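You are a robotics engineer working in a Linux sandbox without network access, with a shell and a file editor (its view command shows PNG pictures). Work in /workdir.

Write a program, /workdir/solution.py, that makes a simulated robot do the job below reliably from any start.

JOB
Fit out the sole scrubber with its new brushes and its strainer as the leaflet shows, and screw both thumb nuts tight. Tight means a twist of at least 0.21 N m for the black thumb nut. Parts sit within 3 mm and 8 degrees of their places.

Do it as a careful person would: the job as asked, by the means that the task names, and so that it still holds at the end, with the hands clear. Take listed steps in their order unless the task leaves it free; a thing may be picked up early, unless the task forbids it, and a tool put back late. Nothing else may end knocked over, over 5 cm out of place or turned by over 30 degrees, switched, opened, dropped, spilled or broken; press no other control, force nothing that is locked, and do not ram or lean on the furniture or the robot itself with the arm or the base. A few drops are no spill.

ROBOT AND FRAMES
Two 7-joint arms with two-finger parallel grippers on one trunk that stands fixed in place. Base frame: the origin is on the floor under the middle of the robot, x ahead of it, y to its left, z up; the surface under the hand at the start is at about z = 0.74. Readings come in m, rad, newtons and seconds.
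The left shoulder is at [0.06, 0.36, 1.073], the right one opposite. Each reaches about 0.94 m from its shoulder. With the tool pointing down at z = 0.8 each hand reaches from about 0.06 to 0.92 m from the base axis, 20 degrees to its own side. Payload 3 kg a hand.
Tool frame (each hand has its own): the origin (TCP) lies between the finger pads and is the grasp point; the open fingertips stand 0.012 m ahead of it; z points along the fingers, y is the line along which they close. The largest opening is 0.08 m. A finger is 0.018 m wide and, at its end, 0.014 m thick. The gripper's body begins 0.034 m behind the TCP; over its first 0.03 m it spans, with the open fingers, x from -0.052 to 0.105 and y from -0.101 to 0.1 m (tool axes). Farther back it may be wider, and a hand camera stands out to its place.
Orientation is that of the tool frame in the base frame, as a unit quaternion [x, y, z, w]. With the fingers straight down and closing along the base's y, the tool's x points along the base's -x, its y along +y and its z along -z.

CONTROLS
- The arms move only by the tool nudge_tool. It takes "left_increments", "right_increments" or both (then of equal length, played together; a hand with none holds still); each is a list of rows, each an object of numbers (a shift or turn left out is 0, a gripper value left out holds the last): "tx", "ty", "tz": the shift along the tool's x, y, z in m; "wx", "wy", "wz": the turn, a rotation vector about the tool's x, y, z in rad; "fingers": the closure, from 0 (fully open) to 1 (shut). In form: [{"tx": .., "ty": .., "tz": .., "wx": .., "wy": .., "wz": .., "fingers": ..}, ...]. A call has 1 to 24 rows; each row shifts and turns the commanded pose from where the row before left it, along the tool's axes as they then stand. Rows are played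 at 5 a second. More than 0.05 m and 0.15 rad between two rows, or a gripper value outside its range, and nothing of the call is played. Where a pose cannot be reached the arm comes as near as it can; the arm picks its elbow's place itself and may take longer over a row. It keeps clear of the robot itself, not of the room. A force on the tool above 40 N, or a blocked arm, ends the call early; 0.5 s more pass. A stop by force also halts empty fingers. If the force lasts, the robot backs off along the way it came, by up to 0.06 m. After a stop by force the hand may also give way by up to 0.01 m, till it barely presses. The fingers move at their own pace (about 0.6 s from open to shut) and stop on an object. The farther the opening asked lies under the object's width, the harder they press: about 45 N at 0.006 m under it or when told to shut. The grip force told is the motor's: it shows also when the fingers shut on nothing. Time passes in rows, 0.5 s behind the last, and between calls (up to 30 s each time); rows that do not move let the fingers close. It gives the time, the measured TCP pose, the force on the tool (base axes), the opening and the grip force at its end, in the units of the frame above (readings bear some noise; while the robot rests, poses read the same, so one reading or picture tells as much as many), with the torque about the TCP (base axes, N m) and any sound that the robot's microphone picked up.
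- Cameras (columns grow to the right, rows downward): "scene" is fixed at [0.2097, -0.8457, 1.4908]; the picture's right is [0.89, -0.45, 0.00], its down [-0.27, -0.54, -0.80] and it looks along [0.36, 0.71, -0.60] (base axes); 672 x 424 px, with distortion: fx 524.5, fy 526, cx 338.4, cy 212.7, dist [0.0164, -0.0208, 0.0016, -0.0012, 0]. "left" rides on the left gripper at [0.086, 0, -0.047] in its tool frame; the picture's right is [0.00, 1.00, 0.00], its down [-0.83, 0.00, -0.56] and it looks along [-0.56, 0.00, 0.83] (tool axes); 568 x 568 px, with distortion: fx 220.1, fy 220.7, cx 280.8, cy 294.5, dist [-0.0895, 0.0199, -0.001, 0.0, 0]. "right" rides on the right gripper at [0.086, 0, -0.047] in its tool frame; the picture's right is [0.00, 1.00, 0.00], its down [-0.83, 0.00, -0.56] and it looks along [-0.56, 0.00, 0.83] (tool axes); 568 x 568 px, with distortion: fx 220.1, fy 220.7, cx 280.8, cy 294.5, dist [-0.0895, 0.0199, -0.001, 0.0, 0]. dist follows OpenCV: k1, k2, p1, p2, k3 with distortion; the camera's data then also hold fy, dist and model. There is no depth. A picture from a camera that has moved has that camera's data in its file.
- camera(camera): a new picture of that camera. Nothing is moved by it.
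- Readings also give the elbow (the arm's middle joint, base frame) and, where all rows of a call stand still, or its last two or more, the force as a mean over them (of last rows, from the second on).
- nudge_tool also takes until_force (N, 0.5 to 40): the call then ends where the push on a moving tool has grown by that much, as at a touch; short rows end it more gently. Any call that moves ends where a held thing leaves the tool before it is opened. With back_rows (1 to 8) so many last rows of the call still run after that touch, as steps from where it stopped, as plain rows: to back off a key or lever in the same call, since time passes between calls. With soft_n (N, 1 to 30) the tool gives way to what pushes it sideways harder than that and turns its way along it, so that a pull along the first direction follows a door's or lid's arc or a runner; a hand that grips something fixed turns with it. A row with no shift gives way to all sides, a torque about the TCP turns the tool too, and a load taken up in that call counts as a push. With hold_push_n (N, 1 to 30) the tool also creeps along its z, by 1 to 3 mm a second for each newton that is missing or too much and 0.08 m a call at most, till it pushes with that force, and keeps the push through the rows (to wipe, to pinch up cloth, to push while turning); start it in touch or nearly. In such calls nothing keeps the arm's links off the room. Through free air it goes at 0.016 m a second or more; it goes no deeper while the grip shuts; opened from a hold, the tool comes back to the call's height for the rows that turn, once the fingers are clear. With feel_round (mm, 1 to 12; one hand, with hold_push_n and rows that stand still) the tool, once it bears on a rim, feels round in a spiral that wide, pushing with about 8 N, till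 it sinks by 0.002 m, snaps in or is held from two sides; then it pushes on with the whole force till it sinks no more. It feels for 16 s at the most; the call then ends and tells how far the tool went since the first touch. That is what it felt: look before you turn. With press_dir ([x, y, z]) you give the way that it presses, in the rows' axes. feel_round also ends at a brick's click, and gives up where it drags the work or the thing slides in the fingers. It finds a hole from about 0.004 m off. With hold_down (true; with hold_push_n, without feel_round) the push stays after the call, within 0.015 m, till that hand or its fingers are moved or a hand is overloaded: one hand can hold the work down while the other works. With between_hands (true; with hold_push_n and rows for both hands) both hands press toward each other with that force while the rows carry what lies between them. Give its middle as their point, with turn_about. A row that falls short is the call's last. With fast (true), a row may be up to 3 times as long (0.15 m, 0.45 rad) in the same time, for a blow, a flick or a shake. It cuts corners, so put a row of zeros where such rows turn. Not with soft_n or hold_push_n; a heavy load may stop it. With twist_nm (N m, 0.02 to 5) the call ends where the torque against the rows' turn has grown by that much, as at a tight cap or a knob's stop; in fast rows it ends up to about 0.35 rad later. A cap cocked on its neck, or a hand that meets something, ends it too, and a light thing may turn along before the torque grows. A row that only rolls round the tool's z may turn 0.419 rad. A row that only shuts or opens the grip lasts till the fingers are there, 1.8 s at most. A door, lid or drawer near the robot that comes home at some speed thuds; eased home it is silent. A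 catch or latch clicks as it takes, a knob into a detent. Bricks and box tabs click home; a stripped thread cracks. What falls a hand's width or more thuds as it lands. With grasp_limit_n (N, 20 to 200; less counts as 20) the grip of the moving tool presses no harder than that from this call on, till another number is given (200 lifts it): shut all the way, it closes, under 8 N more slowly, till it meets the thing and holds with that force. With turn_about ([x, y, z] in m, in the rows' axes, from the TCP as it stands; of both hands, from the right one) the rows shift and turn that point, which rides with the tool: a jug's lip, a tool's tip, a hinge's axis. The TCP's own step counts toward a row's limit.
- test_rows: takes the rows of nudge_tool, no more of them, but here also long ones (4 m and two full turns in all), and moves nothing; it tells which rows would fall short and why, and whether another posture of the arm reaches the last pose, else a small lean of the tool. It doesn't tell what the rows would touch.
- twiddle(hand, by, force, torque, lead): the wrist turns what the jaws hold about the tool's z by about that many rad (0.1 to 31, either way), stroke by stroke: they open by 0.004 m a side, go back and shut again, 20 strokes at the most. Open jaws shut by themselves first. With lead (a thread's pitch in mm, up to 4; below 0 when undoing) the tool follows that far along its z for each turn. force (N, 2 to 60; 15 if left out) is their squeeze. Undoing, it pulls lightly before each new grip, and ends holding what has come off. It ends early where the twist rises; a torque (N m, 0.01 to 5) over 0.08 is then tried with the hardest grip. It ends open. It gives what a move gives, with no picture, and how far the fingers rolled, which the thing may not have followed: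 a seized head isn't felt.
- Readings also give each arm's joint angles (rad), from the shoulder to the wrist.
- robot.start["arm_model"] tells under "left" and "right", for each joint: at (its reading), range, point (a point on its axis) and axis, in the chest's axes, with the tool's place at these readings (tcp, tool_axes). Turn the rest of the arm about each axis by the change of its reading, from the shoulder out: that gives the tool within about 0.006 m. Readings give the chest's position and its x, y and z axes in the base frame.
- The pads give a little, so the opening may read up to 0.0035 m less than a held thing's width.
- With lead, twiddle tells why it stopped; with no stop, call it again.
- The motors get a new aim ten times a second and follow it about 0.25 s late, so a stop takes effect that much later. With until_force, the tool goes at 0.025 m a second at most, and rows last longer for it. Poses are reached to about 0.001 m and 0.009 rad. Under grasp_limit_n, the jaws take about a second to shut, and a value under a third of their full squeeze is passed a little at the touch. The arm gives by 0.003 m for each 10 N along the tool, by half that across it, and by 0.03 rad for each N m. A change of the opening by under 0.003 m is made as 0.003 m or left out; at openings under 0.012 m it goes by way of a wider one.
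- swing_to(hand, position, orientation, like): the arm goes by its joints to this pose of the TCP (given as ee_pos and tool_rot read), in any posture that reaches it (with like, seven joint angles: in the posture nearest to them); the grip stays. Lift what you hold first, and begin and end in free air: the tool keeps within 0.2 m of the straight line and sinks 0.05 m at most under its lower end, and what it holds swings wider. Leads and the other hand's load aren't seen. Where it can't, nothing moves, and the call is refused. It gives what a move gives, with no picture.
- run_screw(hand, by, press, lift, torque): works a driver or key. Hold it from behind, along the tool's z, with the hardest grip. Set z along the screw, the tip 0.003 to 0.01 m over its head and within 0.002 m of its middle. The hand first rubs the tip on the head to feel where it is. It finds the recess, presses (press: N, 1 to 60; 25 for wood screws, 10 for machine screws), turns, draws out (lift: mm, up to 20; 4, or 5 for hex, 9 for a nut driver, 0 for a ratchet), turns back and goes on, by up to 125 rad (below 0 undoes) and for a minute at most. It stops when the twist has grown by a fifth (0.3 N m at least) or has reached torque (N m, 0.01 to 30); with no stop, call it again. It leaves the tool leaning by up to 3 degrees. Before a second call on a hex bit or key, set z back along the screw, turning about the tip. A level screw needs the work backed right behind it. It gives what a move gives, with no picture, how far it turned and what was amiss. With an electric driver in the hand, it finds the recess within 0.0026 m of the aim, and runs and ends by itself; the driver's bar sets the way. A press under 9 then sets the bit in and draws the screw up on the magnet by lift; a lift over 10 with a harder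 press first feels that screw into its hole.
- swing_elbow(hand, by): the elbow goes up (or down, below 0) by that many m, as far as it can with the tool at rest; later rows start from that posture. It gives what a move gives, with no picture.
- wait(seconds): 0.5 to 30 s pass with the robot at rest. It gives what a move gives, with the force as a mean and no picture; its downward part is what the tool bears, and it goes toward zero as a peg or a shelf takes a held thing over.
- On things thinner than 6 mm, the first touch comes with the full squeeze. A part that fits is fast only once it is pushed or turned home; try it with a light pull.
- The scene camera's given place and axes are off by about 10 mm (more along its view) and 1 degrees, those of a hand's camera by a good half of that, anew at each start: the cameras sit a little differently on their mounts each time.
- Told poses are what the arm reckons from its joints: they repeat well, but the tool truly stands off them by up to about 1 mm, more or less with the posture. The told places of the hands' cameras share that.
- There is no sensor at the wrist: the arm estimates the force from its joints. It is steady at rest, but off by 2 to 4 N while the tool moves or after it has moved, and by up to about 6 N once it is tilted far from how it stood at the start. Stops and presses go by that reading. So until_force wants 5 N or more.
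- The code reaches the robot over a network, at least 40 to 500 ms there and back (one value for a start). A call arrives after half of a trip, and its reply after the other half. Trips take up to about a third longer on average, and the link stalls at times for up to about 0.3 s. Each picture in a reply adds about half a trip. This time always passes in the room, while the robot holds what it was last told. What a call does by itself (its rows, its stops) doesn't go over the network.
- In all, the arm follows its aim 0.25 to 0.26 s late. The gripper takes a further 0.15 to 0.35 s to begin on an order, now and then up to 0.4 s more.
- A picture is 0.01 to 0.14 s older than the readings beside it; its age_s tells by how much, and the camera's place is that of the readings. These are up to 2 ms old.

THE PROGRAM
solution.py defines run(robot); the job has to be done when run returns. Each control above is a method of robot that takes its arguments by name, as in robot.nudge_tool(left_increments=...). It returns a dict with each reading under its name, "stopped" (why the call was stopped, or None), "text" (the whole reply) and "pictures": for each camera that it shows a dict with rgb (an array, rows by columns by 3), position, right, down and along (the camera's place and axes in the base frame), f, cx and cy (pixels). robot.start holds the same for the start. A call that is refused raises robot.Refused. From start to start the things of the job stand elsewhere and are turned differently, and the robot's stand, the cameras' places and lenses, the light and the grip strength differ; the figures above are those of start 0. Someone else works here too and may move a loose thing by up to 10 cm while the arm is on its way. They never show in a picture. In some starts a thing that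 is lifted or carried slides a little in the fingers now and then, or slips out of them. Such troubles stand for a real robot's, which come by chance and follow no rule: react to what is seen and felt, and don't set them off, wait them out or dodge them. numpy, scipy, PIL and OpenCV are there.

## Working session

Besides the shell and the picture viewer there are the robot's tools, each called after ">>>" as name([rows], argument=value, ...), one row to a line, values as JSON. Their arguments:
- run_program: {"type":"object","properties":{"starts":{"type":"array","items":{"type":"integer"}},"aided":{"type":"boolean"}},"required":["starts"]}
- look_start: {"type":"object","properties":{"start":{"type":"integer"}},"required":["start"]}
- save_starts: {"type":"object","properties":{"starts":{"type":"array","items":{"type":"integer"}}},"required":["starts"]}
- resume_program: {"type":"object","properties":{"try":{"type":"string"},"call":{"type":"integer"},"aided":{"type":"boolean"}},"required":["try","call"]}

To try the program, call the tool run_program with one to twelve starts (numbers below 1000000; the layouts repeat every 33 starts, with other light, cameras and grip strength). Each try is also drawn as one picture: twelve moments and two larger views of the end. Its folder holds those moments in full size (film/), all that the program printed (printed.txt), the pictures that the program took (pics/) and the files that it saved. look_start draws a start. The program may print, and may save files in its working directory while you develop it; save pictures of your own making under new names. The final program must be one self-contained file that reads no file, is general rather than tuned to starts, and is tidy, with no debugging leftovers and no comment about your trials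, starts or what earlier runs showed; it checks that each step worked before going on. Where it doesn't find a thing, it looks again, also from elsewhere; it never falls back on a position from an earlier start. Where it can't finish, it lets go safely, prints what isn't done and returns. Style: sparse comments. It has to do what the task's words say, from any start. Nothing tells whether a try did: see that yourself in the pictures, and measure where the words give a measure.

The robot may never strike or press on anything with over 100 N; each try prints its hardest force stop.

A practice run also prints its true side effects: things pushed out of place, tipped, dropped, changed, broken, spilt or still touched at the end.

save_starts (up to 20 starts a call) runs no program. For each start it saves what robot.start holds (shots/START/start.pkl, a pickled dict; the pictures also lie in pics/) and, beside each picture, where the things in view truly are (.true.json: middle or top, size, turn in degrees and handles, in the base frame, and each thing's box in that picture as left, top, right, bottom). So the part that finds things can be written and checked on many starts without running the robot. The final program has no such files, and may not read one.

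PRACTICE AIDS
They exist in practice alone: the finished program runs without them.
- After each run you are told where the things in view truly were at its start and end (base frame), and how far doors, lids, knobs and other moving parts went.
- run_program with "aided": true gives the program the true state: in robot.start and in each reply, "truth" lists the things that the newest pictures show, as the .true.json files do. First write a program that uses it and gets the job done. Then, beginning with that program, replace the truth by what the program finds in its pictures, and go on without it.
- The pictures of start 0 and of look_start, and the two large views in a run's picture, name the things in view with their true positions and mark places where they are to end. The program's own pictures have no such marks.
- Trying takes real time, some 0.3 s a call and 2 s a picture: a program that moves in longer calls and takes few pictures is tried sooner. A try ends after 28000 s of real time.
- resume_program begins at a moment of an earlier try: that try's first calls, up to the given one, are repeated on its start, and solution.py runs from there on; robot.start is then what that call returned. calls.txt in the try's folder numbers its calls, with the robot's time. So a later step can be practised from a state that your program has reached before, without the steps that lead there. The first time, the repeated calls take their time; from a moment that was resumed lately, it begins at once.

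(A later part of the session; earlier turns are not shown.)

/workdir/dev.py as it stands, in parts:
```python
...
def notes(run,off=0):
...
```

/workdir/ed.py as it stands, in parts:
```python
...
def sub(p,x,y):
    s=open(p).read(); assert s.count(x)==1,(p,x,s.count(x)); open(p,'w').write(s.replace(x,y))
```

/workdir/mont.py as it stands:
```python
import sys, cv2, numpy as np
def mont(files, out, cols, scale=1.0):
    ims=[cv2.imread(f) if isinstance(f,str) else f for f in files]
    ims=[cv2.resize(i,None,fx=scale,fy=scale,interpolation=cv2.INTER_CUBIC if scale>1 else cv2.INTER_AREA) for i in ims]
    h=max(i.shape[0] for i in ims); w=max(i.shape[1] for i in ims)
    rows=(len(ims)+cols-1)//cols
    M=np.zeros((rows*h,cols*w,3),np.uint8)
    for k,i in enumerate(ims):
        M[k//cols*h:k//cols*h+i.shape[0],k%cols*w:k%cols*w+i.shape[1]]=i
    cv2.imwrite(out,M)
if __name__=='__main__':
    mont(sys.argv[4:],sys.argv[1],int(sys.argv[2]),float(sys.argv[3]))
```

```bash
cd /workdir && sed -n 1,420p src/d_job.py
```

```text
# ---------------------------------------------------------------- the job

Place = namedtuple("Place", "kind x y z")
Plan = namedtuple("Plan", "cost arm part pick put place laid", defaults=(None, None))
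CALIBRATION_POSES = ((-0.04, 0.05, 0.0, -0.3), (0.03, 0.07, 0.9, 0.15), (0.03, 0.05, 0.0, 0.4),
                     (0.0, 0.02, -1.3, 0.1), (-0.03, 0.03, -2.6, 0.0))
SURVEY_SPOTS = ((0.45, 0.13), (0.62, 0.13), (0.78, 0.15), (0.78, 0.43), (0.62, 0.45), (0.45, 0.43))
PECKS = sorted(product(range(-3, 4), range(-2, 3), [0]), key=lambda peck: peck[0] ** 2 + 1.5 * peck[1] ** 2)[:27]
PECK_STEP = 0.0012
THREAD_LENGTH, THREAD_TURN, PITCH = 0.007, 39.0, 1.25
SNUG, TIGHT, LOOSENING = 0.15, 0.3, 0.9
TRIES = 8


def steps():
    """The leaflet's steps, each a list of places on the body."""
    yield [Place(STRAINER, *DRAIN, -POCKET_DEPTH)]
    yield [Place(STRIP, *slot, -POCKET_DEPTH) for slot in SLOTS]
    z = 0.0
    for kind in STACK:
        yield [Place(kind, *spindle, z) for spindle in SPINDLES]
        z += kind.height


def part_at(place, body):
    return Part(place.kind, Frame(*body.to_world(place[1:]), body.yaw))


def release_opening(kind):
    return kind.width + (0.006 if kind is STRIP else 0.012)


def depths(place):
    """Heights over the seat: where the part can first touch, under which it is in, and where it is let go."""
    if place.z < 0:
        return -place.z, 0.005, -0.002
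    tip = SPINDLE_HEIGHT - place.z
    if place.kind is NUT:
        return tip, THREAD_LENGTH + 0.0033, THREAD_LENGTH - 0.004
    return tip, max(SHAFT_HEIGHT - 0.008 - place.z, 0.0065), max(tip - 0.029 - place.kind.grip_height, 0)


class Job:
    def __init__(self, robot):
        self.robot = robot
        self.arms = [Arm(robot, name) for name in ("left", "right")]
        self.leaflet, self.loose, self.fitted, self.upset, self.failed = None, [], [], set(), []

    @property
    def open_places(self):
        return [place for places in steps() for place in places if place not in self.fitted]

    # ------------------------------------------------------------ getting about

    @staticmethod
    def deck(arm):
        return Solid(0, -BODY_HEIGHT, 0, BODY_HALF, arm.body)

    def fixtures(self, arm, place=None):
        """The leaflet and the scrubber, deck first, but for the spindle of that place."""
        spindles = [s for s in SPINDLES if place is None or s != place[1:3]]
        things = [self.deck(arm), foot(arm.body)]
        things += [Solid(0.006, 0, SPINDLE_HEIGHT, frame=Frame(*arm.body.to_world([*s, 0]), 0)) for s in spindles]
        things += [part_at(p, arm.body).hull for p in self.fitted if p.z < 0 or p[1:3] in spindles]
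        return things + [self.leaflet] * (self.leaflet is not None)

    def obstacles(self, arm, but=None):
        return self.fixtures(arm) + [part.hull for part in self.loose if part is not but]

    def route(self, arm, goal):
        """Waypoints up, across and down to the goal."""
        tall = [thing for thing in self.fixtures(arm) if thing.highest > arm.table + 0.1]
        for extra in (0.0, 0.03, 0.06, 0.09):
            ends = [at_height(pose, max(pose[2], arm.table + TRAVEL_HEIGHT + extra)) for pose in (arm.pose, goal)]
            path = np.array([within_reach(arm, pose) for pose in np.linspace(*ends, 25)])
            if (clearances(arm, path, OPEN, tall).min() > 0.02
                    and (self.leaflet is None or self.leaflet.distance(path[:, :3]).min() > 0.1)):
                break
        return [*(ends if np.allclose(path, np.linspace(*ends, 25)) else path[::6]), goal]

    def unwind(self, arm):
#D        log('  unwind', arm.read('joint angles'))
        arm.move(*self.route(arm, arm.home))
        arm.swing_home()

    def travel(self, arm, goal, opening=None):
        """Returns why the arm stopped early, or None."""
        stopped = arm.move(*self.route(arm, goal), opening=opening)
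        if stopped == FELL_SHORT:
#D            log('  SHORT', arm.pose, goal, [l for l in arm.reply['text'].splitlines() if 'short' in l])
            self.unwind(arm)
            stopped = arm.move(*self.route(arm, goal), opening=opening)
#D        if stopped: log('  TRAVEL', stopped, arm.pose, goal)
        return stopped

    def park(self, arm):
        pose = np.array([0.48, arm.side * 0.62, TABLE_Z + 0.3, 0, 0, 0])
        if np.abs(arm.pose - pose).max() > 0.03:
            self.travel(arm, pose)

    def use(self, arm):
        self.park(self.arms[self.arms[0] is arm])
        if (np.abs(arm.read("joint angles")[[2, 4]]) > [1.0, 1.8]).any():
            self.unwind(arm)

    # ------------------------------------------------------------ looking round

    def find_body(self):
        body = rough_body([View(self.robot.start["pictures"][arm.name], arm.mount) for arm in self.arms])
        for arm in self.arms:
            arm.body = body or Frame(0, 0, TABLE_Z + BODY_HEIGHT, 0)
        for arm, x in product(self.arms, (0.5, 0.65)):
            if body is None:
                self.use(arm)
                self.travel(arm, np.array([x, arm.side * 0.1, TABLE_Z + 0.34, 0, 0, 0]))
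                body = rough_body([arm.look()])
        if body is None:
            raise Trouble("the scrubber's body is not to be seen")
        for arm in self.arms:
            arm.body = body

    def calibrate(self, arm):
        """Find the camera's mount and the body from views of the deck and one light touch on it."""
        self.use(arm)
        views = []
        for height in (0.195, 0.24):
            for x, y, yaw, tilt in CALIBRATION_POSES:
                pose = np.r_[arm.body.to_world([x, arm.side * y, height]), arm.side * yaw, tilt, 0]
                self.travel(arm, within_reach(arm, pose), OPEN)
                views.append(arm.look())
            _, body, good = calibrate(views, arm.body)
            if good:
                break
        else:
            raise Trouble(f"the {arm.name} camera does not make out the deck's edges")
        pose = np.r_[body.to_world([-0.045, arm.side * 0.07, 0.024]), 0, 0, 0]
        self.travel(arm, pose, opening=0.02)
        touched = arm.move(raised(pose, -0.024), step=0.002, until_force=5)
        arm.rest()
        deck_z = arm.measured()[2] - 0.012 if touched else None
        arm.mount, arm.body, _ = calibrate(views, body, deck_z)
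#D        log('cal', arm.name, arm.mount * 1000, arm.body.origin, round(arm.body.yaw, 4), bool(touched))

    def survey(self, shift=0.0):
        """Find the loose parts afresh, and the leaflet if it is not yet known."""
        views = []
        for arm in sorted(self.arms, key=lambda arm: abs(arm.pose[1])):
            self.use(arm)
            for x, y in SURVEY_SPOTS:
                pose = np.array([x - abs(shift), arm.side * (y + shift), arm.table + 0.25, 8 * shift, 0, 0])
                self.travel(arm, within_reach(arm, pose), OPEN)
                views.append(arm.look())
#D                note('sv', views[-1])
        self.leaflet = self.leaflet or find_leaflet(views, arm.body)
        if self.leaflet is None:
            raise Trouble("the leaflet's stand is not to be seen")
        kinds = [place.kind for place in self.open_places]
        upset = [kind for kind in self.upset if kind in kinds]
        self.loose = find_parts(views, kinds, upset, self.loose, self.fixtures(arm))
        fits = [locate_fallen(part, self.look_round(part, self.arms), [self.deck(arm)])
                for part in self.loose if part.kind in upset]
#D        for r in fits: log(' inspect', r[1].kind.name, r[1].spot * 1000, '%d:%.2f' % (np.degrees(np.arccos(r[1].frame.lie[2, 2])), r[0]), 'true []')
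        fits = apart(fits, self.fixtures(arm)[1:])
        self.loose = ([part for part in self.loose if part.kind not in upset]
                      + share_out(fits, [kind for kind in kinds if kind in upset]))
#D        log('survey', len(self.loose), 'of', len(kinds), *[(p.kind.name, int(np.degrees(np.arccos(p.frame.lie[2, 2])))) for p in self.loose if not p.upright]); note('survey', job=self)

    def look_round(self, part, arms):
        """Close views of a part from two sides, by the arm that gets there best."""
        def rating(arm):
            return (pose_costs(arm, poses, OPEN, self.obstacles(arm)) + 50 * (poses[:, 2] - part.middle[2])
                    + 30 * view_blocked(poses, part, self.fixtures(arm)))

        poses = np.array([(*part.middle + height * UP, yaw, tilt, 0)
                          for height, yaw, tilt in product((LOOK_HEIGHT, LOOK_HEIGHT + 0.045), YAWS, TILTS[::4])])
        costs, arm = min(((rating(arm), arm) for arm in arms), key=lambda option: option[0].min())
        views = []
        while len(views) < 2 and np.isfinite(costs.min()):
            pose = poses[costs.argmin()]
            self.use(arm)
            self.travel(arm, pose, OPEN)
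            views.append(arm.look())
#D            note('insp', views[-1], part=part, body=arm.body)
            costs[np.cos(poses[:, 3] - pose[3]) > 0.3] = np.inf
        return views

    # ------------------------------------------------------------ planning

    def pick_options(self, arm, part, grasps):
        poses = grip_poses(part, grasps)
        obstacles = self.obstacles(arm, part)
        targets = [part.hull, obstacles.pop(0)] if part.on_deck else [part.hull]
        costs = pose_costs(arm, poses, part.width + 0.012, obstacles, targets)
        costs += 6 * view_blocked(raised(poses, LOOK_HEIGHT), part, self.fixtures(arm))
        for plan in self.failed:
            costs += 8 * (plan.arm is arm) * (np.abs(poses - plan.pick) < [0.012, 0.012, 1, 0.4, 0.2, 1]).all(-1)
        return poses, costs

    def put_options(self, arm, place, grasps):
        poses = raised(grip_poses(part_at(place, arm.body), grasps), depths(place)[2])
        deck, *others = self.fixtures(arm, place)
        return poses, pose_costs(arm, poses, release_opening(place.kind), others, [deck])

    def direct_plan(self, part, place):
        """The best way to bring an upright part to its place in one grip."""
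        grasps, plans = exact_grasps(part.kind), []
        for arm in self.arms:
            picks, pick_costs = self.pick_options(arm, part, grasps)
            puts, put_costs = self.put_options(arm, place, grasps)
            costs = pick_costs.min(1) + put_costs.min(1) + (0 if part.upright else np.inf)
            k = costs.argmin()
            plans.append(Plan(costs[k], arm, part, picks[k, pick_costs[k].argmin()], puts[k, put_costs[k].argmin()],
                              place))
        return min(plans, key=lambda plan: plan.cost)

    def staging_plan(self, part):
        """The best way to lay a part down, as upright as may be, where it can then be taken well; or None."""
        options, grasps = [], rough_grasps(part)
        for arm in self.arms:
            picks, costs = self.pick_options(arm, part, grasps)
            costs += (grasps[:, :1] / grasps[:, 0].max()) ** 2
            good = np.isfinite(costs) & (costs <= np.sort(costs, 1)[:, 2:3])
            for pick, cost in zip(picks[good], costs[good]):
                extra, put = setting_down(part, pick)
                options.append(Plan(cost + extra, arm, part, pick, put))
        best = {}
        for plan in sorted(options, key=lambda plan: plan.cost):
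            best.setdefault((plan.arm, round(2 * plan.put[4])), plan)
        return next(filter(None, map(self.at_free_spot, best.values())), None)

    def at_free_spot(self, plan):
        arm, part = plan.arm, plan.part
        place = next(place for place in self.open_places if place.kind is part.kind)
        obstacles = self.obstacles(arm, part)
        spots = np.array(list(product(np.arange(0.38, 0.77, 0.03), np.arange(-0.54, 0.55, 0.03), [arm.table])))
        room = np.min([obstacle.distance(spots) for obstacle in obstacles], 0) - part.kind.radius
        way = np.linalg.norm(spots - part.middle, axis=1)
        for spot in spots[np.argsort(way - 20 * np.minimum(room, 0.06))][:80]:
            puts = np.c_[spot + turn(2, YAWS) @ plan.put[:3], YAWS, np.tile(plan.put[4:], (len(YAWS), 1))]
            costs = pose_costs(arm, puts, part.width + 0.012, obstacles) - 8 * plan.put[4] ** 2
            put = puts[costs.argmin()]
            laid = resting(part.kind, spot, put[3])
            if costs.min() < 25 and self.direct_plan(laid, place).cost < 20:
                if part.needs_upending:
                    x, y, _ = tool_axes(put) @ (part.frame.axes[:, 2] @ tool_axes(plan.pick))
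                    laid = resting(part.kind, spot, np.arctan2(y, x), ON_END)
                return plan._replace(put=put, laid=laid)
        return None

    def choose(self, places):
        parts = [part for part in self.loose if part.kind is places[0].kind]
        parts = [part for part in parts if part.on_deck] or parts
        if not parts:
            raise Mishap("none is to be seen")
        plans = {(part, place): self.direct_plan(part, place) for part in parts for place in places}
        count = min(len(parts), len(places))
        pairings = [[plans[pair] for pair in zip(some, others)]
                    for some in permutations(parts, count) for others in combinations(places, count)]
        pairing = min(pairings, key=lambda pairing: sum(min(plan.cost, 100) for plan in pairing))
        plan = min(pairing, key=lambda plan: plan.cost)
        if plan.cost > 20:
            plan = min([plan, *filter(None, map(self.staging_plan, parts))],
                       key=lambda plan: plan.cost + 15 * (plan.place is None))
        if np.isinf(plan.cost):
            plan = self.clearing_plan(plan.part)
        return plan

    def clearing_plan(self, part):
        """A way to move one of the neighbours that keep the hands from the part."""
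        poses, opening = grip_poses(part, rough_grasps(part)).reshape(-1, 6), part.width + 0.012
        others = [other for other in self.loose if other is not part]
        for arm in self.arms:
            costs = pose_costs(arm, poses, opening, self.fixtures(arm), [part.hull])
            room = clearances(arm, poses[[costs.argmin()]], opening, [other.hull for other in others])[0]
            if np.isfinite(costs.min()):
                for plan in filter(None, map(self.staging_plan, compress(others, room < 0.004))):
                    return plan
        raise Mishap("the hands cannot get at it")

    # ------------------------------------------------------------ handling

    def look_closely(self, plan):
        """The part as the hand sees it from above the grip, and from two more sides if that is a surprise."""
        arm, part, above = plan.arm, plan.part, raised(plan.pick, LOOK_HEIGHT)
        self.use(arm)
        if self.travel(arm, above, OPEN):
            raise Mishap("the hand did not get there")
        view = arm.look()
        score, seen = locate(part, [view], [self.deck(arm)], 0.018)
        if np.linalg.norm(seen.spot - part.spot) > 0.0025:
#D            log(' SURPRISE %.2f' % score, (seen.frame.origin - part.frame.origin)[:2] * 1000)
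            score, seen = locate(part, [view, *self.look_round(part, [arm])], [self.deck(arm)], 0.018)
            if self.travel(arm, above, OPEN):
                raise Mishap("the hand did not get there")
#D        note('pick', view, part=seen); log(' look %.2f' % score, (seen.frame.origin - part.frame.origin)[:2] * 1000, 'q', arm.read('joint angles').round(1), 'w %.0f' % wrist_error(arm))
        if score < LEAST_SCORE:
            raise Mishap("it is no longer where it was")
        return seen

    def take(self, plan, seen):
        """Grip the part. Returns where its origin then is in the tool's frame."""
        arm, part, opening = plan.arm, plan.part, plan.part.width + 0.012
        pose = np.r_[seen.frame.to_world(part.frame.to_local(plan.pick[:3])), plan.pick[3:]]
        pose[3] += seen.frame.yaw - part.frame.yaw
        arm.move(raised(pose, LOOK_HEIGHT - 0.01), opening=opening)
        if arm.move(pose, step=0.004, until_force=8) and arm.pose[2] > pose[2] + (0.003 if plan.place else 0.007):
#D            log(' DESCENT', (arm.pose - pose) * 1000, arm.read('contact_force')); note('blocked', arm.look())
            raise Mishap("something is in the hand's way")
        arm.fingers(0)
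#D        note('grip', arm.look(), part=seen, gap=arm.gap, pose=arm.measured()); log(' gap %.1f' % ((arm.gap - part.width) * 1000), (arm.measured() - pose)[:3] * 1000, arm.read('grasp_force'))
        if abs(arm.gap - part.width) > (0.003 if plan.place else 0.006):
            arm.fingers(opening)
            raise Mishap("the fingers did not close on it")
        grip = arm.measured()
        return (seen.frame.origin - grip[:3]) @ tool_axes(grip) * [1, 0, 1]

    def carry(self, arm, goal):
        stopped = arm.move(raised(arm.pose, 0.03), step=0.015) or self.travel(arm, goal)
        if not arm.holding:
#D            note('lost', arm.look())
            raise Mishap("it slipped from the fingers")
        if stopped:
            raise Mishap("the hand did not get there")

    def lay_down(self, arm, pose):
        if np.linalg.norm(arm.pose[:3] - pose[:3]) > 0.04:
            self.travel(arm, raised(pose, 0.04))
        if arm.holding:
            arm.move(pose, step=0.004, until_force=6)
#D            log(' laid', (arm.measured() - pose) * 1000); note('laid', arm.look())
            arm.fingers(arm.gap + 0.016)

    def insert(self, arm, place, seated):
        """Lower the part into its place; where it meets a rim, try a little to the side.

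        A first touch that comes early shows how far the part has slid down in the fingers.
        """
        first, inside, last = depths(place)
        arm.move(raised(seated, first + 0.02))
        start, slid, stops = first + 0.01, 0.0, {}
        for _ in PECKS:
            peck = next(peck for peck in PECKS if stops.get(peck, 0) < inside + slid)
            aim = seated + np.r_[turn(2, seated[3]) @ peck * PECK_STEP, 0, 0, 0]
            arm.settle(raised(aim, start))
            arm.move(raised(aim, last), step=0.004, until_force=8)
            arm.rest()
#D            log(' in', np.array(peck[:2]) * 1.2, (arm.measured() - seated)[:3] * 1000, round((inside + slid) * 1000), arm.read('contact_force'))
#D            if not stops: note('in', arm.look())
            if not arm.holding:
                raise Mishap("it slipped from the fingers")
            stops[peck] = arm.measured()[2] - seated[2]
            if stops[peck] < inside + slid:
                return
            start, slid = stops[peck] + 0.009, max(slid, stops[peck] - first - 0.001)
            arm.move(at_height(arm.pose, seated[2] + start), step=0.01)
        raise Mishap("it does not go into its place")

    def draw_in(self, arm, held):
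        """A strip's free end can hang on the pocket's rim; draw the held end up to its wall to let it drop."""
        way = turn(2, arm.pose[3])[:, 0] * np.copysign(0.008, held[0])
#D        start = arm.measured()
        stopped = arm.move(arm.pose + np.r_[way, 0, 0, 0], step=0.001, until_force=8)
#D        log(' drawn', bool(stopped), (arm.measured() - start)[:3] * 1000, arm.read('contact_force'), held * 1000)
        if not stopped:
            raise Mishap("it is not in its pocket")

    def twiddle(self, arm, by, torque):
        """Returns how far the fingers rolled and whether the twist reached that torque."""
        arm.reply = self.robot.twiddle(hand=arm.name, by=by, force=30, torque=torque, lead=np.sign(by) * PITCH)
        arm.pose = arm.measured()
#D        log(' twiddle', torque, arm.reply['stopped'], arm.reply['fingers rolled'], arm.pose[:3], arm.gap)
        return arm.reply["fingers rolled"], "torque" in (arm.reply["stopped"] or "")

    def screw(self, arm):
        """Run the nut down; one that binds early or never is taken off again."""
        rolled = 0.0
        for _ in range(8):
            more, snug = self.twiddle(arm, float(np.clip(THREAD_TURN + 3 - rolled, 4, 20)), SNUG)
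            rolled += more
            if snug and self.tighten(arm):
                if rolled > 0.8 * THREAD_TURN:
                    return
                break
        for _ in range(4):
            if not arm.holding:
                self.twiddle(arm, -20, LOOSENING)
        if arm.move(raised(arm.pose, 0.02), step=0.002, until_force=10):
            arm.fingers(release_opening(NUT))
            raise Trouble("a thumb nut is neither tight nor off its spindle")
        raise Mishap("it does not run down its thread")

    def tighten(self, arm):
        """Whether the nut stands the full twist twice. The strokes are short, as a weak grip can slip round."""
        stood = 0
        for _ in range(6):
            stood += self.twiddle(arm, 0.5, TIGHT)[1]
            if stood == 2:
                return True
        return False

    def shows_seated(self, arm, place, view):
        """Whether the part shows at its seat, and better there than anywhere above it."""
        seat = part_at(place, refit_body(view, arm.body))
        screens = [self.deck(arm)] if place.z < 0 else []
        above = [] if place.z < 0 else np.arange(0.009, depths(place)[0] + 0.003, 0.004)
        score, *others = (search(Part(seat.kind, seat.frame.moved(z * UP)), [view], screens, 0.002, 0.0007)[0]
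                          for z in (0, *above))
#D        note('done', view, place=place, body=arm.body); log(' seated %.2f %.2f' % (score, max([0, *others])))
        return score > max([0.18 if place.kind.fuzzy else 0.3, *others])

    def is_seated(self, arm, place, over):
        for yaw in (over[3], 0.0, -1.2 * arm.side):
            self.travel(arm, within_reach(arm, np.r_[over[:3], yaw, over[4:] * (yaw == over[3])]), OPEN)
            if self.shows_seated(arm, place, arm.look()):
                return True
        return False

    def seated_pose(self, plan, held):
```

```bash
cd /workdir && sed -n 421,900p src/d_job.py
```

```text
        """The tool's pose with the part in its place, by a fresh look at the body."""
        arm = plan.arm
        view = arm.look()
        body = refit_body(view, arm.body)
#D        note('over', view, gap=arm.gap, body=body); log(' body', (body.origin - arm.body.origin)[:2] * 1000, round(body.yaw - arm.body.yaw, 4), 'q', arm.read('joint angles').round(1), 'w %.0f' % wrist_error(arm))
        pose = plan.put + [0, 0, 0, body.yaw - arm.body.yaw, 0, 0]
        pose[:3] = body.to_world(plan.place[1:]) - tool_axes(pose) @ held
        return pose

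    def put(self, plan, held):
        arm, place = plan.arm, plan.place
        over = within_reach(arm, at_height(plan.put, arm.table + TRAVEL_HEIGHT))
        try:
            self.carry(arm, over)
            self.insert(arm, place, self.seated_pose(plan, held))
        except Mishap:
            lost_over_place = not arm.holding and np.linalg.norm((arm.pose - over)[:2]) < 0.02
            if lost_over_place and place.kind is not NUT and self.is_seated(arm, place, over):
#D                log(' FELL IN')
                return
            raise
        if place.kind is STRIP:
            self.draw_in(arm, held)
        elif place.kind is NUT:
            self.screw(arm)
        arm.fingers(release_opening(place.kind))
        arm.move(at_height(arm.pose, over[2] - 0.03))
        if not self.is_seated(arm, place, over):
#D            log(' NOT SEATED'); return
            raise Trouble(f"a {place.kind.name} is not down in its place")

    def carry_out(self, plan):
        arm = plan.arm
        try:
            seen = self.look_closely(plan)
            if np.linalg.norm(seen.spot - plan.part.spot) > 0.006:
#D                log(' SHIFTED')
                self.loose.append(seen)
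            elif plan.place:
                self.put(plan, self.take(plan, seen))
                self.fitted.append(plan.place)
            else:
                self.take(plan, seen)
                self.carry(arm, raised(plan.put, 0.04))
                self.lay_down(arm, plan.put)
                self.loose.append(plan.laid)
            self.loose.remove(plan.part)
        except Mishap:
            self.failed.append(plan)
            raise
        finally:
            if arm.holding:
                self.lay_down(arm, plan.pick)
            if arm.pose[2] < arm.table + LOOK_HEIGHT:
                arm.move(raised(arm.pose, LOOK_HEIGHT))

    def fit(self, places):
        kind, mishaps = places[0].kind, []
        for _ in range(3 * TRIES):
            try:
                plan = self.choose([place for place in places if place not in self.fitted])
#D                log(kind.name, plan.arm.name, '%.1f' % plan.cost, plan.pick, plan.put, 'Place' if plan.place else 'STAGE')
                self.carry_out(plan)
                if all(place in self.fitted for place in places):
                    return
                if not plan.part.upright and not plan.part.needs_upending:
                    self.survey()
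            except Mishap as mishap:
#D                log(' MISHAP', mishap)
#D                if len(mishaps) > 1 and all('cannot get' in str(m) or 'none is' in str(m) for m in mishaps[-2:] + [mishap]): mishaps = [mishap] * TRIES
                mishaps.append(mishap)
                if len(mishaps) > TRIES:
                    raise Trouble(f"a {kind.name} could not be fitted: {mishap}") from None
                self.upset.add(kind)
                self.survey(0.03 * (len(mishaps) % 3 - 1))
        raise Trouble(f"a {kind.name} could not be set upright")

    def work(self):
        self.find_body()
        for arm in self.arms:
            self.calibrate(arm)
        self.survey()
        for places in steps():
            self.fit(places)


def run(robot):
#D    robot = Spy(robot)
    job = Job(robot)
    try:
        job.work()
    except (Trouble, robot.Refused) as trouble:
        print(f"Stopped: {trouble}. Not fitted:", ", ".join(place.kind.name for place in job.open_places))
#D    except Exception:
#D        import traceback; print(traceback.format_exc()[-600:])
    for arm in job.arms:
        job.park(arm)
#D    robot.finish()
```

```bash
cd /workdir && cat dev.py ev.py t13.py src/dbg.py build.py mkexp.py e3.py; ls runs | tail -30
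```

```text
import sys,pickle,glob,json,importlib.util,numpy as np,cv2
from mont import mont
def lib(*names):
    from build import build; src=build(True)
    import os; f='/tmp/sol%d.py'%os.getpid(); open(f,'w').write(src)
    spec=importlib.util.spec_from_file_location('sol',f); m=importlib.util.module_from_spec(spec); spec.loader.exec_module(m); return m
S=lib()
def mk(d):
    v=S.View.__new__(S.View); v.hand_open=True; v.__dict__.update(d); v.rgb=v.rgb.astype(np.float32); return v
def data(run):
    D=pickle.load(open(run+'/data.pkl','rb'))
    for n in('left','right'):
        for k in('cal','survey'): D[n][k]=[mk(d) for d in D[n][k]]
    return D
def bgr(v): return v.rgb[:,:,::-1].astype(np.uint8).copy()
def truth(s):
    T={}
    for c in('scene','left','right'):
        for t in json.load(open(f'/workdir/shots/{s%33}/pics/000_{c}.true.json'))['things']: T[(t['name'],*t['centre'])]=t
    return list(T.values())
def ortho(v,c,z,half=0.04,res=0.0005):
    g=np.arange(-half,half,res); X,Y=np.meshgrid(c[0]-g,c[1]-g,indexing='ij')
    return S.sample(v.rgb,v.project(np.stack([X,Y,np.full_like(X,z)],-1)))
NM={'splash disc':S.DISC,'black brush ring':S.BLACK_RING,'blue brush ring':S.BLUE_RING,'white brush ring':S.WHITE_RING,'orange spacer':S.SPACER,'clamp flange':S.FLANGE,'red strip brush':S.STRIP,'drain strainer':S.STRAINER}
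np.set_printoptions(precision=3,suppress=True,linewidth=200)
import os
KINDS={k.name:k for k in S.KIT}
def unplain(x):
    if isinstance(x,tuple) and x and x[0]=='Frame': return S.Frame(*x[1:])
    if isinstance(x,tuple) and x and x[0]=='Part': return S.Part(KINDS[x[1]],unplain(x[2]))
    if isinstance(x,tuple) and x and x[0]=='Place': return S.Place(KINDS[x[1]],*x[2:])
    return x
class N(dict):
    def __getattr__(s,k):
        if k=='v':
            if '_v' not in s: s['_v']=mk(dict(s['view'],rgb=cv2.imread(s['file'])[:,:,::-1]))
            return s['_v']
        return unplain(s[k])
def notes(run,off=0):
    run=run if run.startswith('runs') else 'runs/'+run
    calls=[int(l.split()[0]) for l in open(run+'/calls.txt') if l.strip().endswith('camera')]
    pics=sorted((f for f in glob.glob(run+'/pics/*.png') if not os.path.basename(f).startswith('000')),key=lambda f:int(os.path.basename(f).split('_')[0]))
    out=[]
    for n in pickle.load(open(run+'/notes.pkl','rb')):
        n=N(n); n['run']=run
        if 'pic' in n: n['file']=pics[len(pics)-len(calls)+calls.index(off+int(n['pic'].split('_')[0]))]
        out.append(n)
    return out
def crop(v,point,half=70,k=4,pts=None,text=None):
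    c=v.project(point)
    M=np.array([[k,0,k*(half-c[0])],[0,k,k*(half-c[1])]]); im=cv2.warpAffine(bgr(v),M,(int(2*half*k),int(2*half*k)),flags=cv2.INTER_CUBIC)
    if pts is not None:
        for u in v.project(pts): cv2.circle(im,tuple(np.round(M@np.r_[u,1]).astype(int).tolist()),1,(0,255,0),-1)
    if text: cv2.putText(im,text,(4,16),0,0.5,(0,255,255),1)
    return im
def outline(v,p):
    sh=~S.hidden(p.kind.points,p.frame.to_local(v.at),p.kind.solids,0.03,12)
    return p.frame.to_world(p.kind.points[sh])
import types
def job_of(n,s,fitted=0):
    J=S.Job(types.SimpleNamespace(start=pickle.load(open(f'shots/{s%33}/start.pkl','rb')))); d=n['job']
    for a,b,m in zip(J.arms,d['bodies'],d['mounts']): a.body=unplain(b); a.mount=m
    J.loose=[unplain(p) for p in d['loose']]; J.leaflet=S.Leaflet(unplain(d['leaflet']))
    J.fitted=[unplain(p) for p in d['fitted']] if 'fitted' in d else J.open_places[:fitted]
    return J
import sys,re,glob
# only the unusual lines of the logs
for run in sorted(sum([glob.glob(f'runs/{a}*') for a in sys.argv[1:]],[])):
    print('==',run, open(run+'/printed.txt').read().strip()[-500:]); head=None; o=[]
    for l in open(run+'/log.txt'):
        l=l.rstrip(); w=l.split(); t=None
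        if w[-1] in('Place','STAGE'):
            v=[float(x) for x in re.findall(r'-?\d+\.\d+',l)]
            head='\n%s %s %s%.0f (%.2f,%.2f) y%.0f t%.0f>%.0f r%.0f'%(w[0],' '.join(w[1:-15]),w[-15][0],*v[-13:-10],v[-9]*57.3,v[-8]*57.3,v[-2]*57.3,v[-7]*57.3)
            if w[-1]=='STAGE': t='STAGE'
        elif w[1]=='look': t=float(w[2])<0.28 and 'look'+w[2]
        elif w[1]=='gap': t=abs(float(w[2]))>2 and 'gap'+w[2]
        elif w[1]=='in': t='[0.0, 0.0]' not in l and 'peck'
        elif w[1]=='seated': t=(float(w[2])<0.24 or float(w[2])<float(w[3])+0.02) and 'seated%s/%s'%(w[2],w[3])
        elif w[1]=='twiddle': t=None
        elif w[1]=='SOUND': t='thud' in l and 'thud'
        elif w[1]=='inspect':
            tr=l.split('true')[1].strip(); sc=re.findall(r'(\d+):([\d.]+)',l); b=max(sc,key=lambda s:float(s[1]))
            t=(tr not in('[]','[0]','[None]') or (b[0]!='0' and float(b[1])>0.2) or (tr=='[]' and 0.2<float(b[1])<0.3)) and '%s%s'%(tr,','.join(a+':'+c[1:] for a,c in sc)) or 'i'
        elif w[1]=='survey': t=(int(w[0])>100 or w[2]!=w[4]) and 'S%s/%s'%(w[2],w[4])
        elif w[1]=='drawn': t=w[2]!='True' and 'NOTDRAWN'
        elif w[1]=='TRAVEL' and 'held' in l or w[1]=='STOP' and 'held' in l: t=None
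        elif w[1] in('body','cal','laid','unwind'): t=None
        elif w[1]=='TIPPED': t='TIPPED'
        elif 'injected' in l: t=None
        else: t=' '.join(w[1:])[:70]+';'
        if t:
            if head: o.append(head); head=None
            o.append(t)
    print(' '.join(o).strip())
# dry run of the whole plan on all true layouts
from t11 import *
from sim import dry
for s in (map(int,sys.argv[1:]) if sys.argv[1:] else range(33)):
    J=job(s); have=[p.kind for p in J.loose]
    for k in set(S.KIT):
        for i in range(S.KIT.count(k)-have.count(k)):
            J.loose.append(S.resting(k,np.array([0.42+0.08*i,0.6 if k is S.NUT else -0.62,0.74])))
    dry(J,s)

import pickle
DEBUG = {}
NOTES = []
np.set_printoptions(precision=3, suppress=True, linewidth=200)
LOG = []
def log(*a):
    LOG.append('%d ' % DEBUG.get('calls', 0) + ' '.join(str(np.round(x, 3 if np.abs(x).max() < 4 and len(x) != 2 else 1).tolist()) if isinstance(x, np.ndarray) else str(x) for x in a))
    if len(LOG) % 10 == 0: open('log.txt', 'w').write('\n'.join(LOG) + '\n')
def plain(x):
    if isinstance(x, Frame): return ('Frame', *x.origin, x.yaw) + (() if x.lie is UPRIGHT else (x.lie,))
    if isinstance(x, Part): return ('Part', x.kind.name, plain(x.frame))
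    if isinstance(x, Place): return ('Place', x.kind.name, *x[1:])
    if isinstance(x, Job): return dict(loose=[plain(p) for p in x.loose], leaflet=plain(x.leaflet.frame), bodies=[plain(a.body) for a in x.arms], mounts=[a.mount for a in x.arms], fitted=[plain(p) for p in x.fitted])
    return x
def note(label, view=None, **info):
    d = dict(label=label, call=DEBUG.get('calls'), **{k: plain(v) for k, v in info.items()})
    if view is not None:
        d['view'] = {k: v for k, v in view.__dict__.items() if k not in ('rgb', 'edges', 'red_edges')}; d['pic'] = DEBUG['pic']; d['truth'] = DEBUG.get('truth')
    NOTES.append(d)
class Spy:
    def __init__(self, robot):
        self.r, self.start, self.Refused = robot, robot.start, robot.Refused; DEBUG['calls'] = 0
    def __getattr__(self, name):
        def call(**k):
            rep = getattr(self.r, name)(**k); DEBUG['calls'] += 1
            if name == 'camera': DEBUG['pic'] = '%03d_%s' % (DEBUG['calls'], k['camera']); DEBUG['truth'] = rep.get('truth')
            for line in rep['text'].splitlines():
                if any(w in line.lower() for w in ('sound', 'heard', 'thud', 'click', 'microphone')): log('  SOUND', line[:200])
            if rep.get('stopped') and 'changed by as much' not in rep['stopped'] and name != 'twiddle': log('  STOP', rep['stopped'])
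            return rep
        return call
    def finish(self):
        open('log.txt', 'w').write('\n'.join(LOG) + '\n'); pickle.dump(NOTES, open('notes.pkl', 'wb'))
def wrist_error(arm):
    m = arm.robot.start['arm_model'][arm.name]; q = arm.read('joint angles'); p = np.array(m['point'][5], float)
    for k in range(4, -1, -1):
        p = Rotation.from_rotvec(np.array(m['axis'][k]) * (q[k] - m['at'][k])).apply(p - m['point'][k]) + m['point'][k]
    return 1000 * np.linalg.norm(p + arm.robot.start['chest position'] - wrist(arm, arm.measured())[0])
KIT = [place.kind for places in steps() for place in places]
import sys,glob,re
def build(debug):
    src=''.join(open(f).read() for f in sorted(glob.glob('/workdir/src/[a-z]_*.py')))
    if debug: return re.sub(r'(?m)^#D','',src)+open('/workdir/src/dbg.py').read()
    return re.sub(r'(?m)^#D.*\n','',src)
if __name__=='__main__':
    s=build('final' not in sys.argv); compile(s,'solution.py','exec'); open('/workdir/solution.py','w').write(s); print(len(s.splitlines()),'lines')
import sys
from build import build
s=build(True)+open(sys.argv[1]).read(); compile(s,'x','exec'); open('/workdir/solution.py','w').write(s)

_put = Job.put
def put(self, plan, held):
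    rng = DEBUG.setdefault('rng', np.random.default_rng(int(self.robot.start['left_ee_pos'][0] * 1e4)))
    first = DEBUG.setdefault('first', int(rng.choice([0, 0, 1, 3, 5, 7])))
    if len(self.fitted) < first: return _put(self, plan, held)
    arm = plan.arm
    over = within_reach(arm, at_height(plan.put, arm.table + TRAVEL_HEIGHT))
    before = over.copy(); before[:2] += unit(plan.pick[:2] - over[:2]) * rng.uniform(0.05, 0.22)
    self.carry(arm, before)
    arm.move(over, opening=OPEN)
    self.travel(arm, np.r_[arm.body.to_world([0.03, 0, 0.2]), 0, 0.2, 0], OPEN)
    view = arm.look(); note('drop', view, place=plan.place, body=arm.body)
    seen = DEBUG.setdefault('seen', [])
    for t in DEBUG['truth'] or []:
        c = np.array(t['centre'])
        if c[2] > 0.785 and not any(n == t['name'] and np.linalg.norm(c - p) < 0.004 for n, p in seen):
            seen.append((t['name'], c))
            if t['name'].split()[-1] == plan.place.kind.name.split()[-1]: print(plan.place.kind.name, (arm.body.to_local(c) * 1000).round(), t.get('tilt'))
    DEBUG['n'] = DEBUG.get('n', 0) + 1
    if DEBUG['n'] >= 8: raise Trouble('enough')
Job.put = put
def fit(self, places):
    for _ in places:
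        try:
            self.carry_out(self.choose([place for place in places if place not in self.fitted]))
        except Mishap as m:
            print('mishap', m)
Job.fit = fit
Job.open_places = property(lambda self: [] if DEBUG.get('n', 0) >= 8 else [place for places in steps() for place in places if place not in self.fitted])
030_start103
030_start116
030_start121
030_start122
030_start124
030_start125
030_start126
030_start127
030_start128
030_start129
031_start132
031_start133
031_start134
031_start135
031_start136
031_start137
031_start138
031_start139
031_start140
031_start141
031_start142
031_start143
032_start143
033_start1
033_start2
033_start3
033_start5
033_start6
033_start7
034_start143
```

```bash
cd /workdir && cat t11.py sim.py | head -80; nproc; (time python t13.py) 2>&1 | tail -45
```

```text
# pick feasibility of nominal / moved / fallen parts on all layouts
from dev import *
import types,time
from itertools import product
LAY=pickle.load(open('lay.pkl','rb'))
def job(s):
    J=S.Job(types.SimpleNamespace(start=pickle.load(open(f'shots/{s}/start.pkl','rb'))))
    body=S.Frame(*LAY[s][0],0)
    for a in J.arms:a.body=body
    J.loose=[S.Part(NM[t['name']] if t['name'] in NM else S.NUT,S.Frame(*t['centre'][:2],0.74,np.radians(t['yaw']-90))) for t in truth(s)]
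    J.leaflet=S.Leaflet(S.Frame(*(LAY[s][1]+np.array([0.008,0,0,0]))))
    return J
def free(J,part,but):
    pts=part.frame.to_world(part.kind.points)
    return min(o.distance(pts).min() for o in J.obstacles(J.arms[0],but))>0.001 and pts[:,0].min()>0.32
def cases(s,rng,n,fall):
    J=job(s)
    for places in S.steps():
        for place in places:
            ps=[p for p in J.loose if p.kind is place.kind]
            if ps:
                p=ps[rng.integers(len(ps))]
                for k in range(n):
                    for _ in range(20):
                        a=rng.uniform(0,6.28); r=rng.uniform(0.02,0.1) if not fall else abs(rng.normal(0,0.07))
                        lie=([S.UPRIGHT]+p.kind.falls)[rng.integers(len(p.kind.falls)+1)] if fall else S.UPRIGHT
                        q=S.resting(p.kind,p.frame.origin+[r*np.cos(a),r*np.sin(a),0],rng.uniform(0,6.28) if fall else p.frame.yaw,lie)
                        if free(J,q,p): break
                    else: continue
                    J.loose.remove(p); J.loose.append(q); yield J,q,place; J.loose.remove(q); J.loose.append(p)
                J.loose.remove(p)
            J.fitted.append(place)
def feasible(J,q,G,alone=False):
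    keep=J.loose
    if alone: J.loose=[q]
    r=any(np.isfinite(J.pick_options(a,q,G)[1]).any() for a in J.arms)
    J.loose=keep; return r
if __name__=='__main__':
  for fall in(0,1):
    rng=np.random.default_rng(fall); C=np.zeros(5,int); bad=[]
    for s in range(33):
        for J,q,place in cases(s,rng,1,fall):
            C[0]+=1
            G=S.grasps_for(q.kind,S.TILTS)
            if feasible(J,q,G): continue
            C[1]+=1
            if feasible(J,q,G,True): continue
            C[2]+=1
            G2=np.concatenate([G+[0,0,np.radians(r)] for r in(-15,-8,8,15)])
            if feasible(J,q,G2,True): continue
            C[3]+=1
            b=J.arms[0].body.to_local(q.middle)
            bad.append('%d %s%s w%.2f,%.2f b%.2f,%.2f leaf%.0f'%(s,q.kind.name,'' if q.upright else '*',*q.middle[:2],*b[:2],J.leaflet.distance(q.middle)*1000))
    print(fall,C); print('; '.join(bad))
# dry-run the planner on surveyed layouts
from dev import *
import types,time
def mkjob(s,loose,leaf,bodies):
    J=S.Job(types.SimpleNamespace(start=pickle.load(open(f'shots/{s%33}/start.pkl','rb'))))
    for a,b in zip(J.arms,bodies): a.body=b
    J.loose=loose; J.leaflet=leaf; return J
def dry(J,s,verbose=False):
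    out=[];t0=time.time();tmax=0
    for places in S.steps():
        n=0
        while places:
            t=time.time()
            try: p=J.choose(places)
            except S.Mishap: p=None
            tmax=max(tmax,time.time()-t); n+=1
            if p is None or n>6:
                q=[q for q in J.loose if q.kind is places[0].kind]; out.append('FAIL %s %s'%(places[0].kind.name,[x.frame.origin[:2] for x in q]))
                if q: J.loose.remove(q[0])
                J.fitted.append(places.pop()); continue
            st=p.place is None
            if verbose or st or p.cost>(18 if p.part.kind is S.STRIP else 12): out.append('%s%s %s c%.0f y%.0f t%.0f r%.0f'%('STAGE '*st,p.part.kind.name,p.arm.name[0],p.cost,*np.degrees(p.pick[3:6]))+(' %s %s'%(p.pick[:3],p.put) if verbose else ''))
            if st: J.loose.remove(p.part); J.loose.append(p.laid)
            else: places.remove(p.place); J.loose.remove(p.part); J.fitted.append(p.place)
    print(s,'t%.0f/%.0f'%(time.time()-t0,tmax),('\n  ' if verbose else '; ').join(out))
if __name__=='__main__':
2
Traceback (most recent call last):
  File "/workdir/t13.py", line 9, in <module>
    dry(J,s)
    ~~~^^^^^
  File "/workdir/sim.py", line 14, in dry
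    try: p=J.choose(places)
           ~~~~~~~~^^^^^^^^
  File "/tmp/sol9424.py", line 1138, in choose
    plans = {(part, place): self.direct_plan(part, place) for part in parts for place in places}
                            ~~~~~~~~~~~~~~~~^^^^^^^^^^^^^
  File "/tmp/sol9424.py", line 1091, in direct_plan
    picks, pick_costs = self.pick_options(arm, part, grasps)
                        ~~~~~~~~~~~~~~~~~^^^^^^^^^^^^^^^^^^^
  File "/tmp/sol9424.py", line 1077, in pick_options
    costs += 6 * view_blocked(raised(poses, LOOK_HEIGHT), part, self.fixtures(arm))
                 ~~~~~~~~~~~~^^^^^^^^^^^^^^^^^^^^^^^^^^^^^^^^^^^^^^^^^^^^^^^^^^^^^^
  File "/tmp/sol9424.py", line 833, in view_blocked
    return hidden(part.middle, poses[..., :3] + tool_axes(poses) @ CAMERA_AT, near, 0.15, 25)
                                                ~~~~~~~~~^^^^^^^
  File "/tmp/sol9424.py", line 57, in tool_axes
    return turn(2, pose[..., 3]) @ turn(1, pose[..., 4]) @ turn(0, pose[..., 5]) @ DOWN
           ~~~~^^^^^^^^^^^^^^^^^
  File "/tmp/sol9424.py", line 51, in turn
    return Rotation.from_rotvec(np.multiply.outer(angle, np.eye(3)[axis])).as_matrix()
           ~~~~~~~~~~~~~~~~~~~~^^^^^^^^^^^^^^^^^^^^^^^^^^^^^^^^^^^^^^^^^^^
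  File "scipy/spatial/transform/_rotation.pyx", line 1280, in scipy.spatial.transform._rotation.Rotation.from_rotvec
ValueError: Expected `rot_vec` to have shape (3,) or (N, 3), got (19, 47, 3)

real	0m0.604s
user	0m0.620s
sys	0m0.079s
```

```bash
cd /workdir && cat runs/031_start136/log.txt | head -70; python -c "
from dev import *
ns=notes('031_start136')
for i,n in enumerate(ns): print(i,n['label'],n['call'], end='; ')
"
```

```text
20 cal left [-0.5, 5.7, -6.3, -0.2, -3.0, 1.7] [0.616, 0.049, 0.79] 0.0022 True
40 cal right [0.758, 0.608, -2.211, -3.662, 0.772, 0.197] [0.614, 0.05, 0.79] 0.0025 True
77 survey 19 of 19
77 strainer left 11.9 [0.806, 0.003, 0.769, -2.967, 0.524, 0.0] [0.558, 0.049, 0.806, -2.618, 0.524, 0.0] Place
81  look 0.29 [4.9, 0.2] q [0.2, 1.0, 0.5, 1.2, -1.1, 0.8, -1.9] w 11
86  gap -0.5 [-0.2, 0.2, -0.115] 26.5
90  body [-0.8, -0.2] -0.0003 q [0.0, 0.2, 0.6, 2.1, -0.9, 0.8, -1.3] w 2
95  in [0.0, 0.0] [-0.3, -0.3, 10.5] 5 [0.6, -0.2, -0.3]
102  in [-1.2, 0.0] [1.4, 0.9, 9.7] 5 [0.7, 0.7, -1.0]
106  in [1.2, 0.0] [-1.4, -0.8, 10.2] 5 [0.9, -0.1, 0.6]
110  in [0.0, -1.2] [-0.0, 1.7, 9.5] 5 [1.1, 0.1, -1.0]
114  in [0.0, 1.2] [0.4, -0.7, 9.5] 5 [0.6, 0.5, -0.3]
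119  in [-1.2, -1.2] [0.7, 1.5, 8.8] 5 [0.6, 1.0, 0.5]
126  in [-1.2, 1.2] [1.5, -0.3, 8.9] 5 [1.3, -0.7, 1.3]
133  in [1.2, -1.2] [-1.8, 0.6, 9.0] 5 [0.3, -1.7, 1.3]
137  in [1.2, 1.2] [-0.8, -1.8, 9.0] 5 [0.9, 0.0, -0.8]
142  in [-2.4, 0.0] [2.3, 1.2, 8.3] 5 [1.0, 1.6, 1.1]
147  in [2.4, 0.0] [-1.9, -1.1, 9.0] 5 [0.9, 0.0, 0.7]
151  in [-2.4, -1.2] [1.5, 1.5, 8.2] 5 [2.8, -2.0, 1.2]
158  in [-2.4, 1.2] [2.7, 0.3, 8.4] 5 [0.8, 0.9, 0.5]
162  in [2.4, -1.2] [-2.7, -0.4, 8.8] 5 [0.9, -0.6, -1.8]
168  in [2.4, 1.2] [-0.9, -2.1, 9.3] 5 [0.5, 0.1, 1.2]
173  in [0.0, -2.4] [-1.1, 1.8, 8.4] 5 [-0.1, 2.1, 0.2]
179  in [0.0, 2.4] [2.0, -2.2, 9.0] 5 [0.1, 0.4, 1.0]
183  in [-1.2, -2.4] [-0.0, 2.1, 8.0] 5 [0.0, -0.3, 1.9]
188  in [-1.2, 2.4] [3.0, -1.2, 8.8] 5 [0.6, -0.6, 0.1]
192  in [1.2, -2.4] [-2.9, 1.4, 8.7] 5 [1.0, -0.2, 0.9]
197  in [1.2, 2.4] [0.7, -2.8, 9.1] 5 [0.7, -0.2, 0.9]
201  in [-3.6, 0.0] [3.3, 1.6, 7.4] 5 [0.8, 1.6, 0.8]
209  in [3.6, 0.0] [-3.1, -1.0, 8.4] 5 [1.7, 1.2, 0.0]
213  in [-2.4, -2.4] [1.3, 2.8, 7.7] 5 [2.6, 0.3, 0.6]
217  in [-2.4, 2.4] [3.3, -0.5, 8.3] 5 [0.6, 0.8, -1.1]
221  in [2.4, -2.4] [-3.8, 0.5, 8.7] 5 [0.9, 0.3, 0.4]
225  in [2.4, 2.4] [-1.1, -3.3, 10.1] 5 [1.1, 0.1, 1.0]
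228  laid [-0.1, -0.4, 1.4, 6.1, 2.3, 0.9]
232  MISHAP it does not go into its place
270  inspect strainer [1040.0, 308.8] 0 0:0.00 89:0.00 115:0.00 180:0.00 true []
278  inspect strainer [800.4, 2.6] 2 0:0.37 89:0.15 115:0.26 180:0.23 true []
278  inspect strainer [980.5, 648.4] 0 0:0.00 89:0.00 115:0.00 180:0.00 true []
278  inspect strainer [1038.6, 361.2] 0 0:0.00 89:0.00 115:0.00 180:0.00 true []
286  inspect strainer [879.1, 669.4] 2 0:0.00 89:0.00 115:0.00 180:0.00 true []
286  inspect strainer [1054.1, -185.0] 0 0:0.00 89:0.00 115:0.00 180:0.00 true []
286 survey 19 of 19
286 strainer right 4.6 [0.802, 0.001, 0.767, 0.873, -0.175, 0.0] [0.556, 0.05, 0.805, 0.175, -0.175, 0.0] Place
292  look 0.44 [-1.8, 1.3] q [0.2, 1.2, 0.5, 0.8, -0.4, 1.0, -0.3] w 15
297  gap -0.5 [-1.1, -0.2, 1.397] 25.5
299   SOUND heard: thud
299   STOP stopped in row 14 (right hand): the held thing left the tool; the commanded pose is now the measured one
299   TRAVEL stopped in row 14 (right hand): the held thing left the tool; the commanded pose is now the measured one [0.557, 0.05, 0.982, 0.175, -0.181, -0.002] [0.556, 0.05, 0.98, 0.175, -0.175, 0.0]
301  MISHAP it slipped from the fingers
338  inspect strainer [939.3, 284.6] 0 0:0.00 89:0.00 115:0.00 180:0.00 true []
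338  inspect strainer [1037.5, 416.9] 0 0:0.00 89:0.00 115:0.00 180:0.00 true []
338  inspect strainer [1035.3, 370.7] 0 0:0.00 89:0.00 115:0.00 180:0.00 true []
338  inspect strainer [1051.7, -554.1] 0 0:0.00 89:0.00 115:0.00 180:0.00 true []
341  inspect strainer [904.7, 267.7] 1 0:0.00 89:0.14 115:0.10 180:0.03 true []
341  inspect strainer [1028.7, 280.8] 0 0:0.00 89:0.00 115:0.00 180:0.00 true []
341 survey 18 of 19
341  MISHAP none is to be seen
378  inspect strainer [923.2, 668.5] 0 0:0.00 89:0.00 115:0.00 180:0.00 true []
378  inspect strainer [1036.1, 363.4] 0 0:0.00 89:0.00 115:0.00 180:0.00 true []
378  inspect strainer [1036.1, 309.9] 0 0:0.00 89:0.00 115:0.00 180:0.00 true []
378  inspect strainer [1032.8, -281.6] 0 0:0.00 89:0.00 115:0.00 180:0.00 true []
378 survey 18 of 19
378  MISHAP none is to be seen
415  inspect strainer [1038.9, 633.7] 0 0:0.00 89:0.00 115:0.00 180:0.00 true []
415  inspect strainer [1037.6, 595.3] 0 0:0.00 89:0.00 115:0.00 180:0.00 true []
415  inspect strainer [1039.7, 308.8] 0 0:0.00 89:0.00 115:0.00 180:0.00 true []
415  inspect strainer [1038.2, 383.0] 0 0:0.00 89:0.00 115:0.00 180:0.00 true []
418   unwind [-2.208, -0.894, 2.389, 1.588, 0.796, 0.892, -0.81]
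423  inspect strainer [726.4, 130.5] 2 0:0.00 89:0.00 115:0.00 180:0.00 true []
0 sv 43; 1 sv 46; 2 sv 49; 3 sv 52; 4 sv 55; 5 sv 58; 6 sv 62; 7 sv 65; 8 sv 68; 9 sv 71; 10 sv 74; 11 sv 77; 12 survey 77; 13 pick 81; 14 grip 86; 15 over 90; 16 in 97; 17 laid 230; 18 sv 236; 19 sv 239; 20 sv 242; 21 sv 245; 22 sv 248; 23 sv 251; 24 sv 255; 25 sv 258; 26 sv 261; 27 sv 264; 28 sv 267; 29 sv 270; 30 insp 274; 31 insp 278; 32 insp 282; 33 insp 286; 34 survey 286; 35 pick 292; 36 grip 297; 37 lost 301; 38 sv 304; 39 sv 307; 40 sv 310; 41 sv 313; 42 sv 316; 43 sv 319; 44 sv 323; 45 sv 326; 46 sv 329; 47 sv 332; 48 sv 335; 49 sv 338; 50 insp 341; 51 survey 341; 52 sv 344; 53 sv 347; 54 sv 350; 55 sv 353; 56 sv 356; 57 sv 359; 58 sv 363; 59 sv 366; 60 sv 369; 61 sv 372; 62 sv 375; 63 sv 378; 64 survey 378; 65 sv 381; 66 sv 384; 67 sv 387; 68 sv 390; 69 sv 393; 70 sv 396; 71 sv 400; 72 sv 403; 73 sv 406; 74 sv 409; 75 sv 412; 76 sv 415; 77 insp 418; 78 insp 423; 79 survey 423; 
```

```bash
cd /workdir && cat ed.py && python - <<'E'
from ed import *
sub(a,'''    return Rotation.from_rotvec(np.multiply.outer(angle, np.eye(3)[axis])).as_matrix()
''','''    return Rotation.from_rotvec(np.outer(angle, np.eye(3)[axis])).as_matrix().reshape(np.shape(angle) + (3, 3))
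''')
E
(time python t13.py) 2>&1 | tail -45
```

```text
c='src/c_plan.py'; d='src/d_job.py'; b='src/b_parts.py'; a='src/a_base.py'
def sub(p,x,y):
    s=open(p).read(); assert s.count(x)==1,(p,x,s.count(x)); open(p,'w').write(s.replace(x,y))
0 t7/1 
1 t9/1 STAGE thumb nut l c0 y10 t0 r0
2 t7/1 STAGE red strip brush r c0 y53 t-2 r0; STAGE thumb nut l c0 y10 t0 r0
3 t5/1 red strip brush l c19 y-33 t5 r0
4 t5/1 
5 t6/1 
6 t6/1 STAGE thumb nut l c0 y10 t0 r0
7 t6/1 
8 t5/1 
9 t6/1 clamp flange r c15 y20 t-30 r0
10 t6/1 STAGE spacer r c4 y20 t-12 r8
11 t5/1 
12 t5/1 
13 t5/1 red strip brush l c19 y-70 t-20 r0
14 t5/1 red strip brush r c20 y-67 t5 r0
15 t5/1 
16 t5/1 
17 t5/1 
18 t5/1 white ring r c15 y150 t5 r0
19 t5/1 STAGE red strip brush l c0 y-53 t-2 r0
20 t6/1 STAGE blue ring l c10 y-50 t-28 r-8; STAGE thumb nut l c0 y10 t0 r0
21 t5/1 STAGE red strip brush l c5 y-96 t-2 r8
22 t5/1 
23 t5/1 
24 t5/1 STAGE red strip brush l c8 y-80 t-15 r8
25 t5/1 
26 t5/1 
27 t5/1 
28 t5/1 
29 t5/1 
30 t5/1 
31 t5/1 STAGE spacer r c8 y10 t-12 r8
32 t6/1 STAGE red strip brush l c4 y80 t10 r-8

real	2m59.078s
user	2m55.036s
sys	0m3.693s
```

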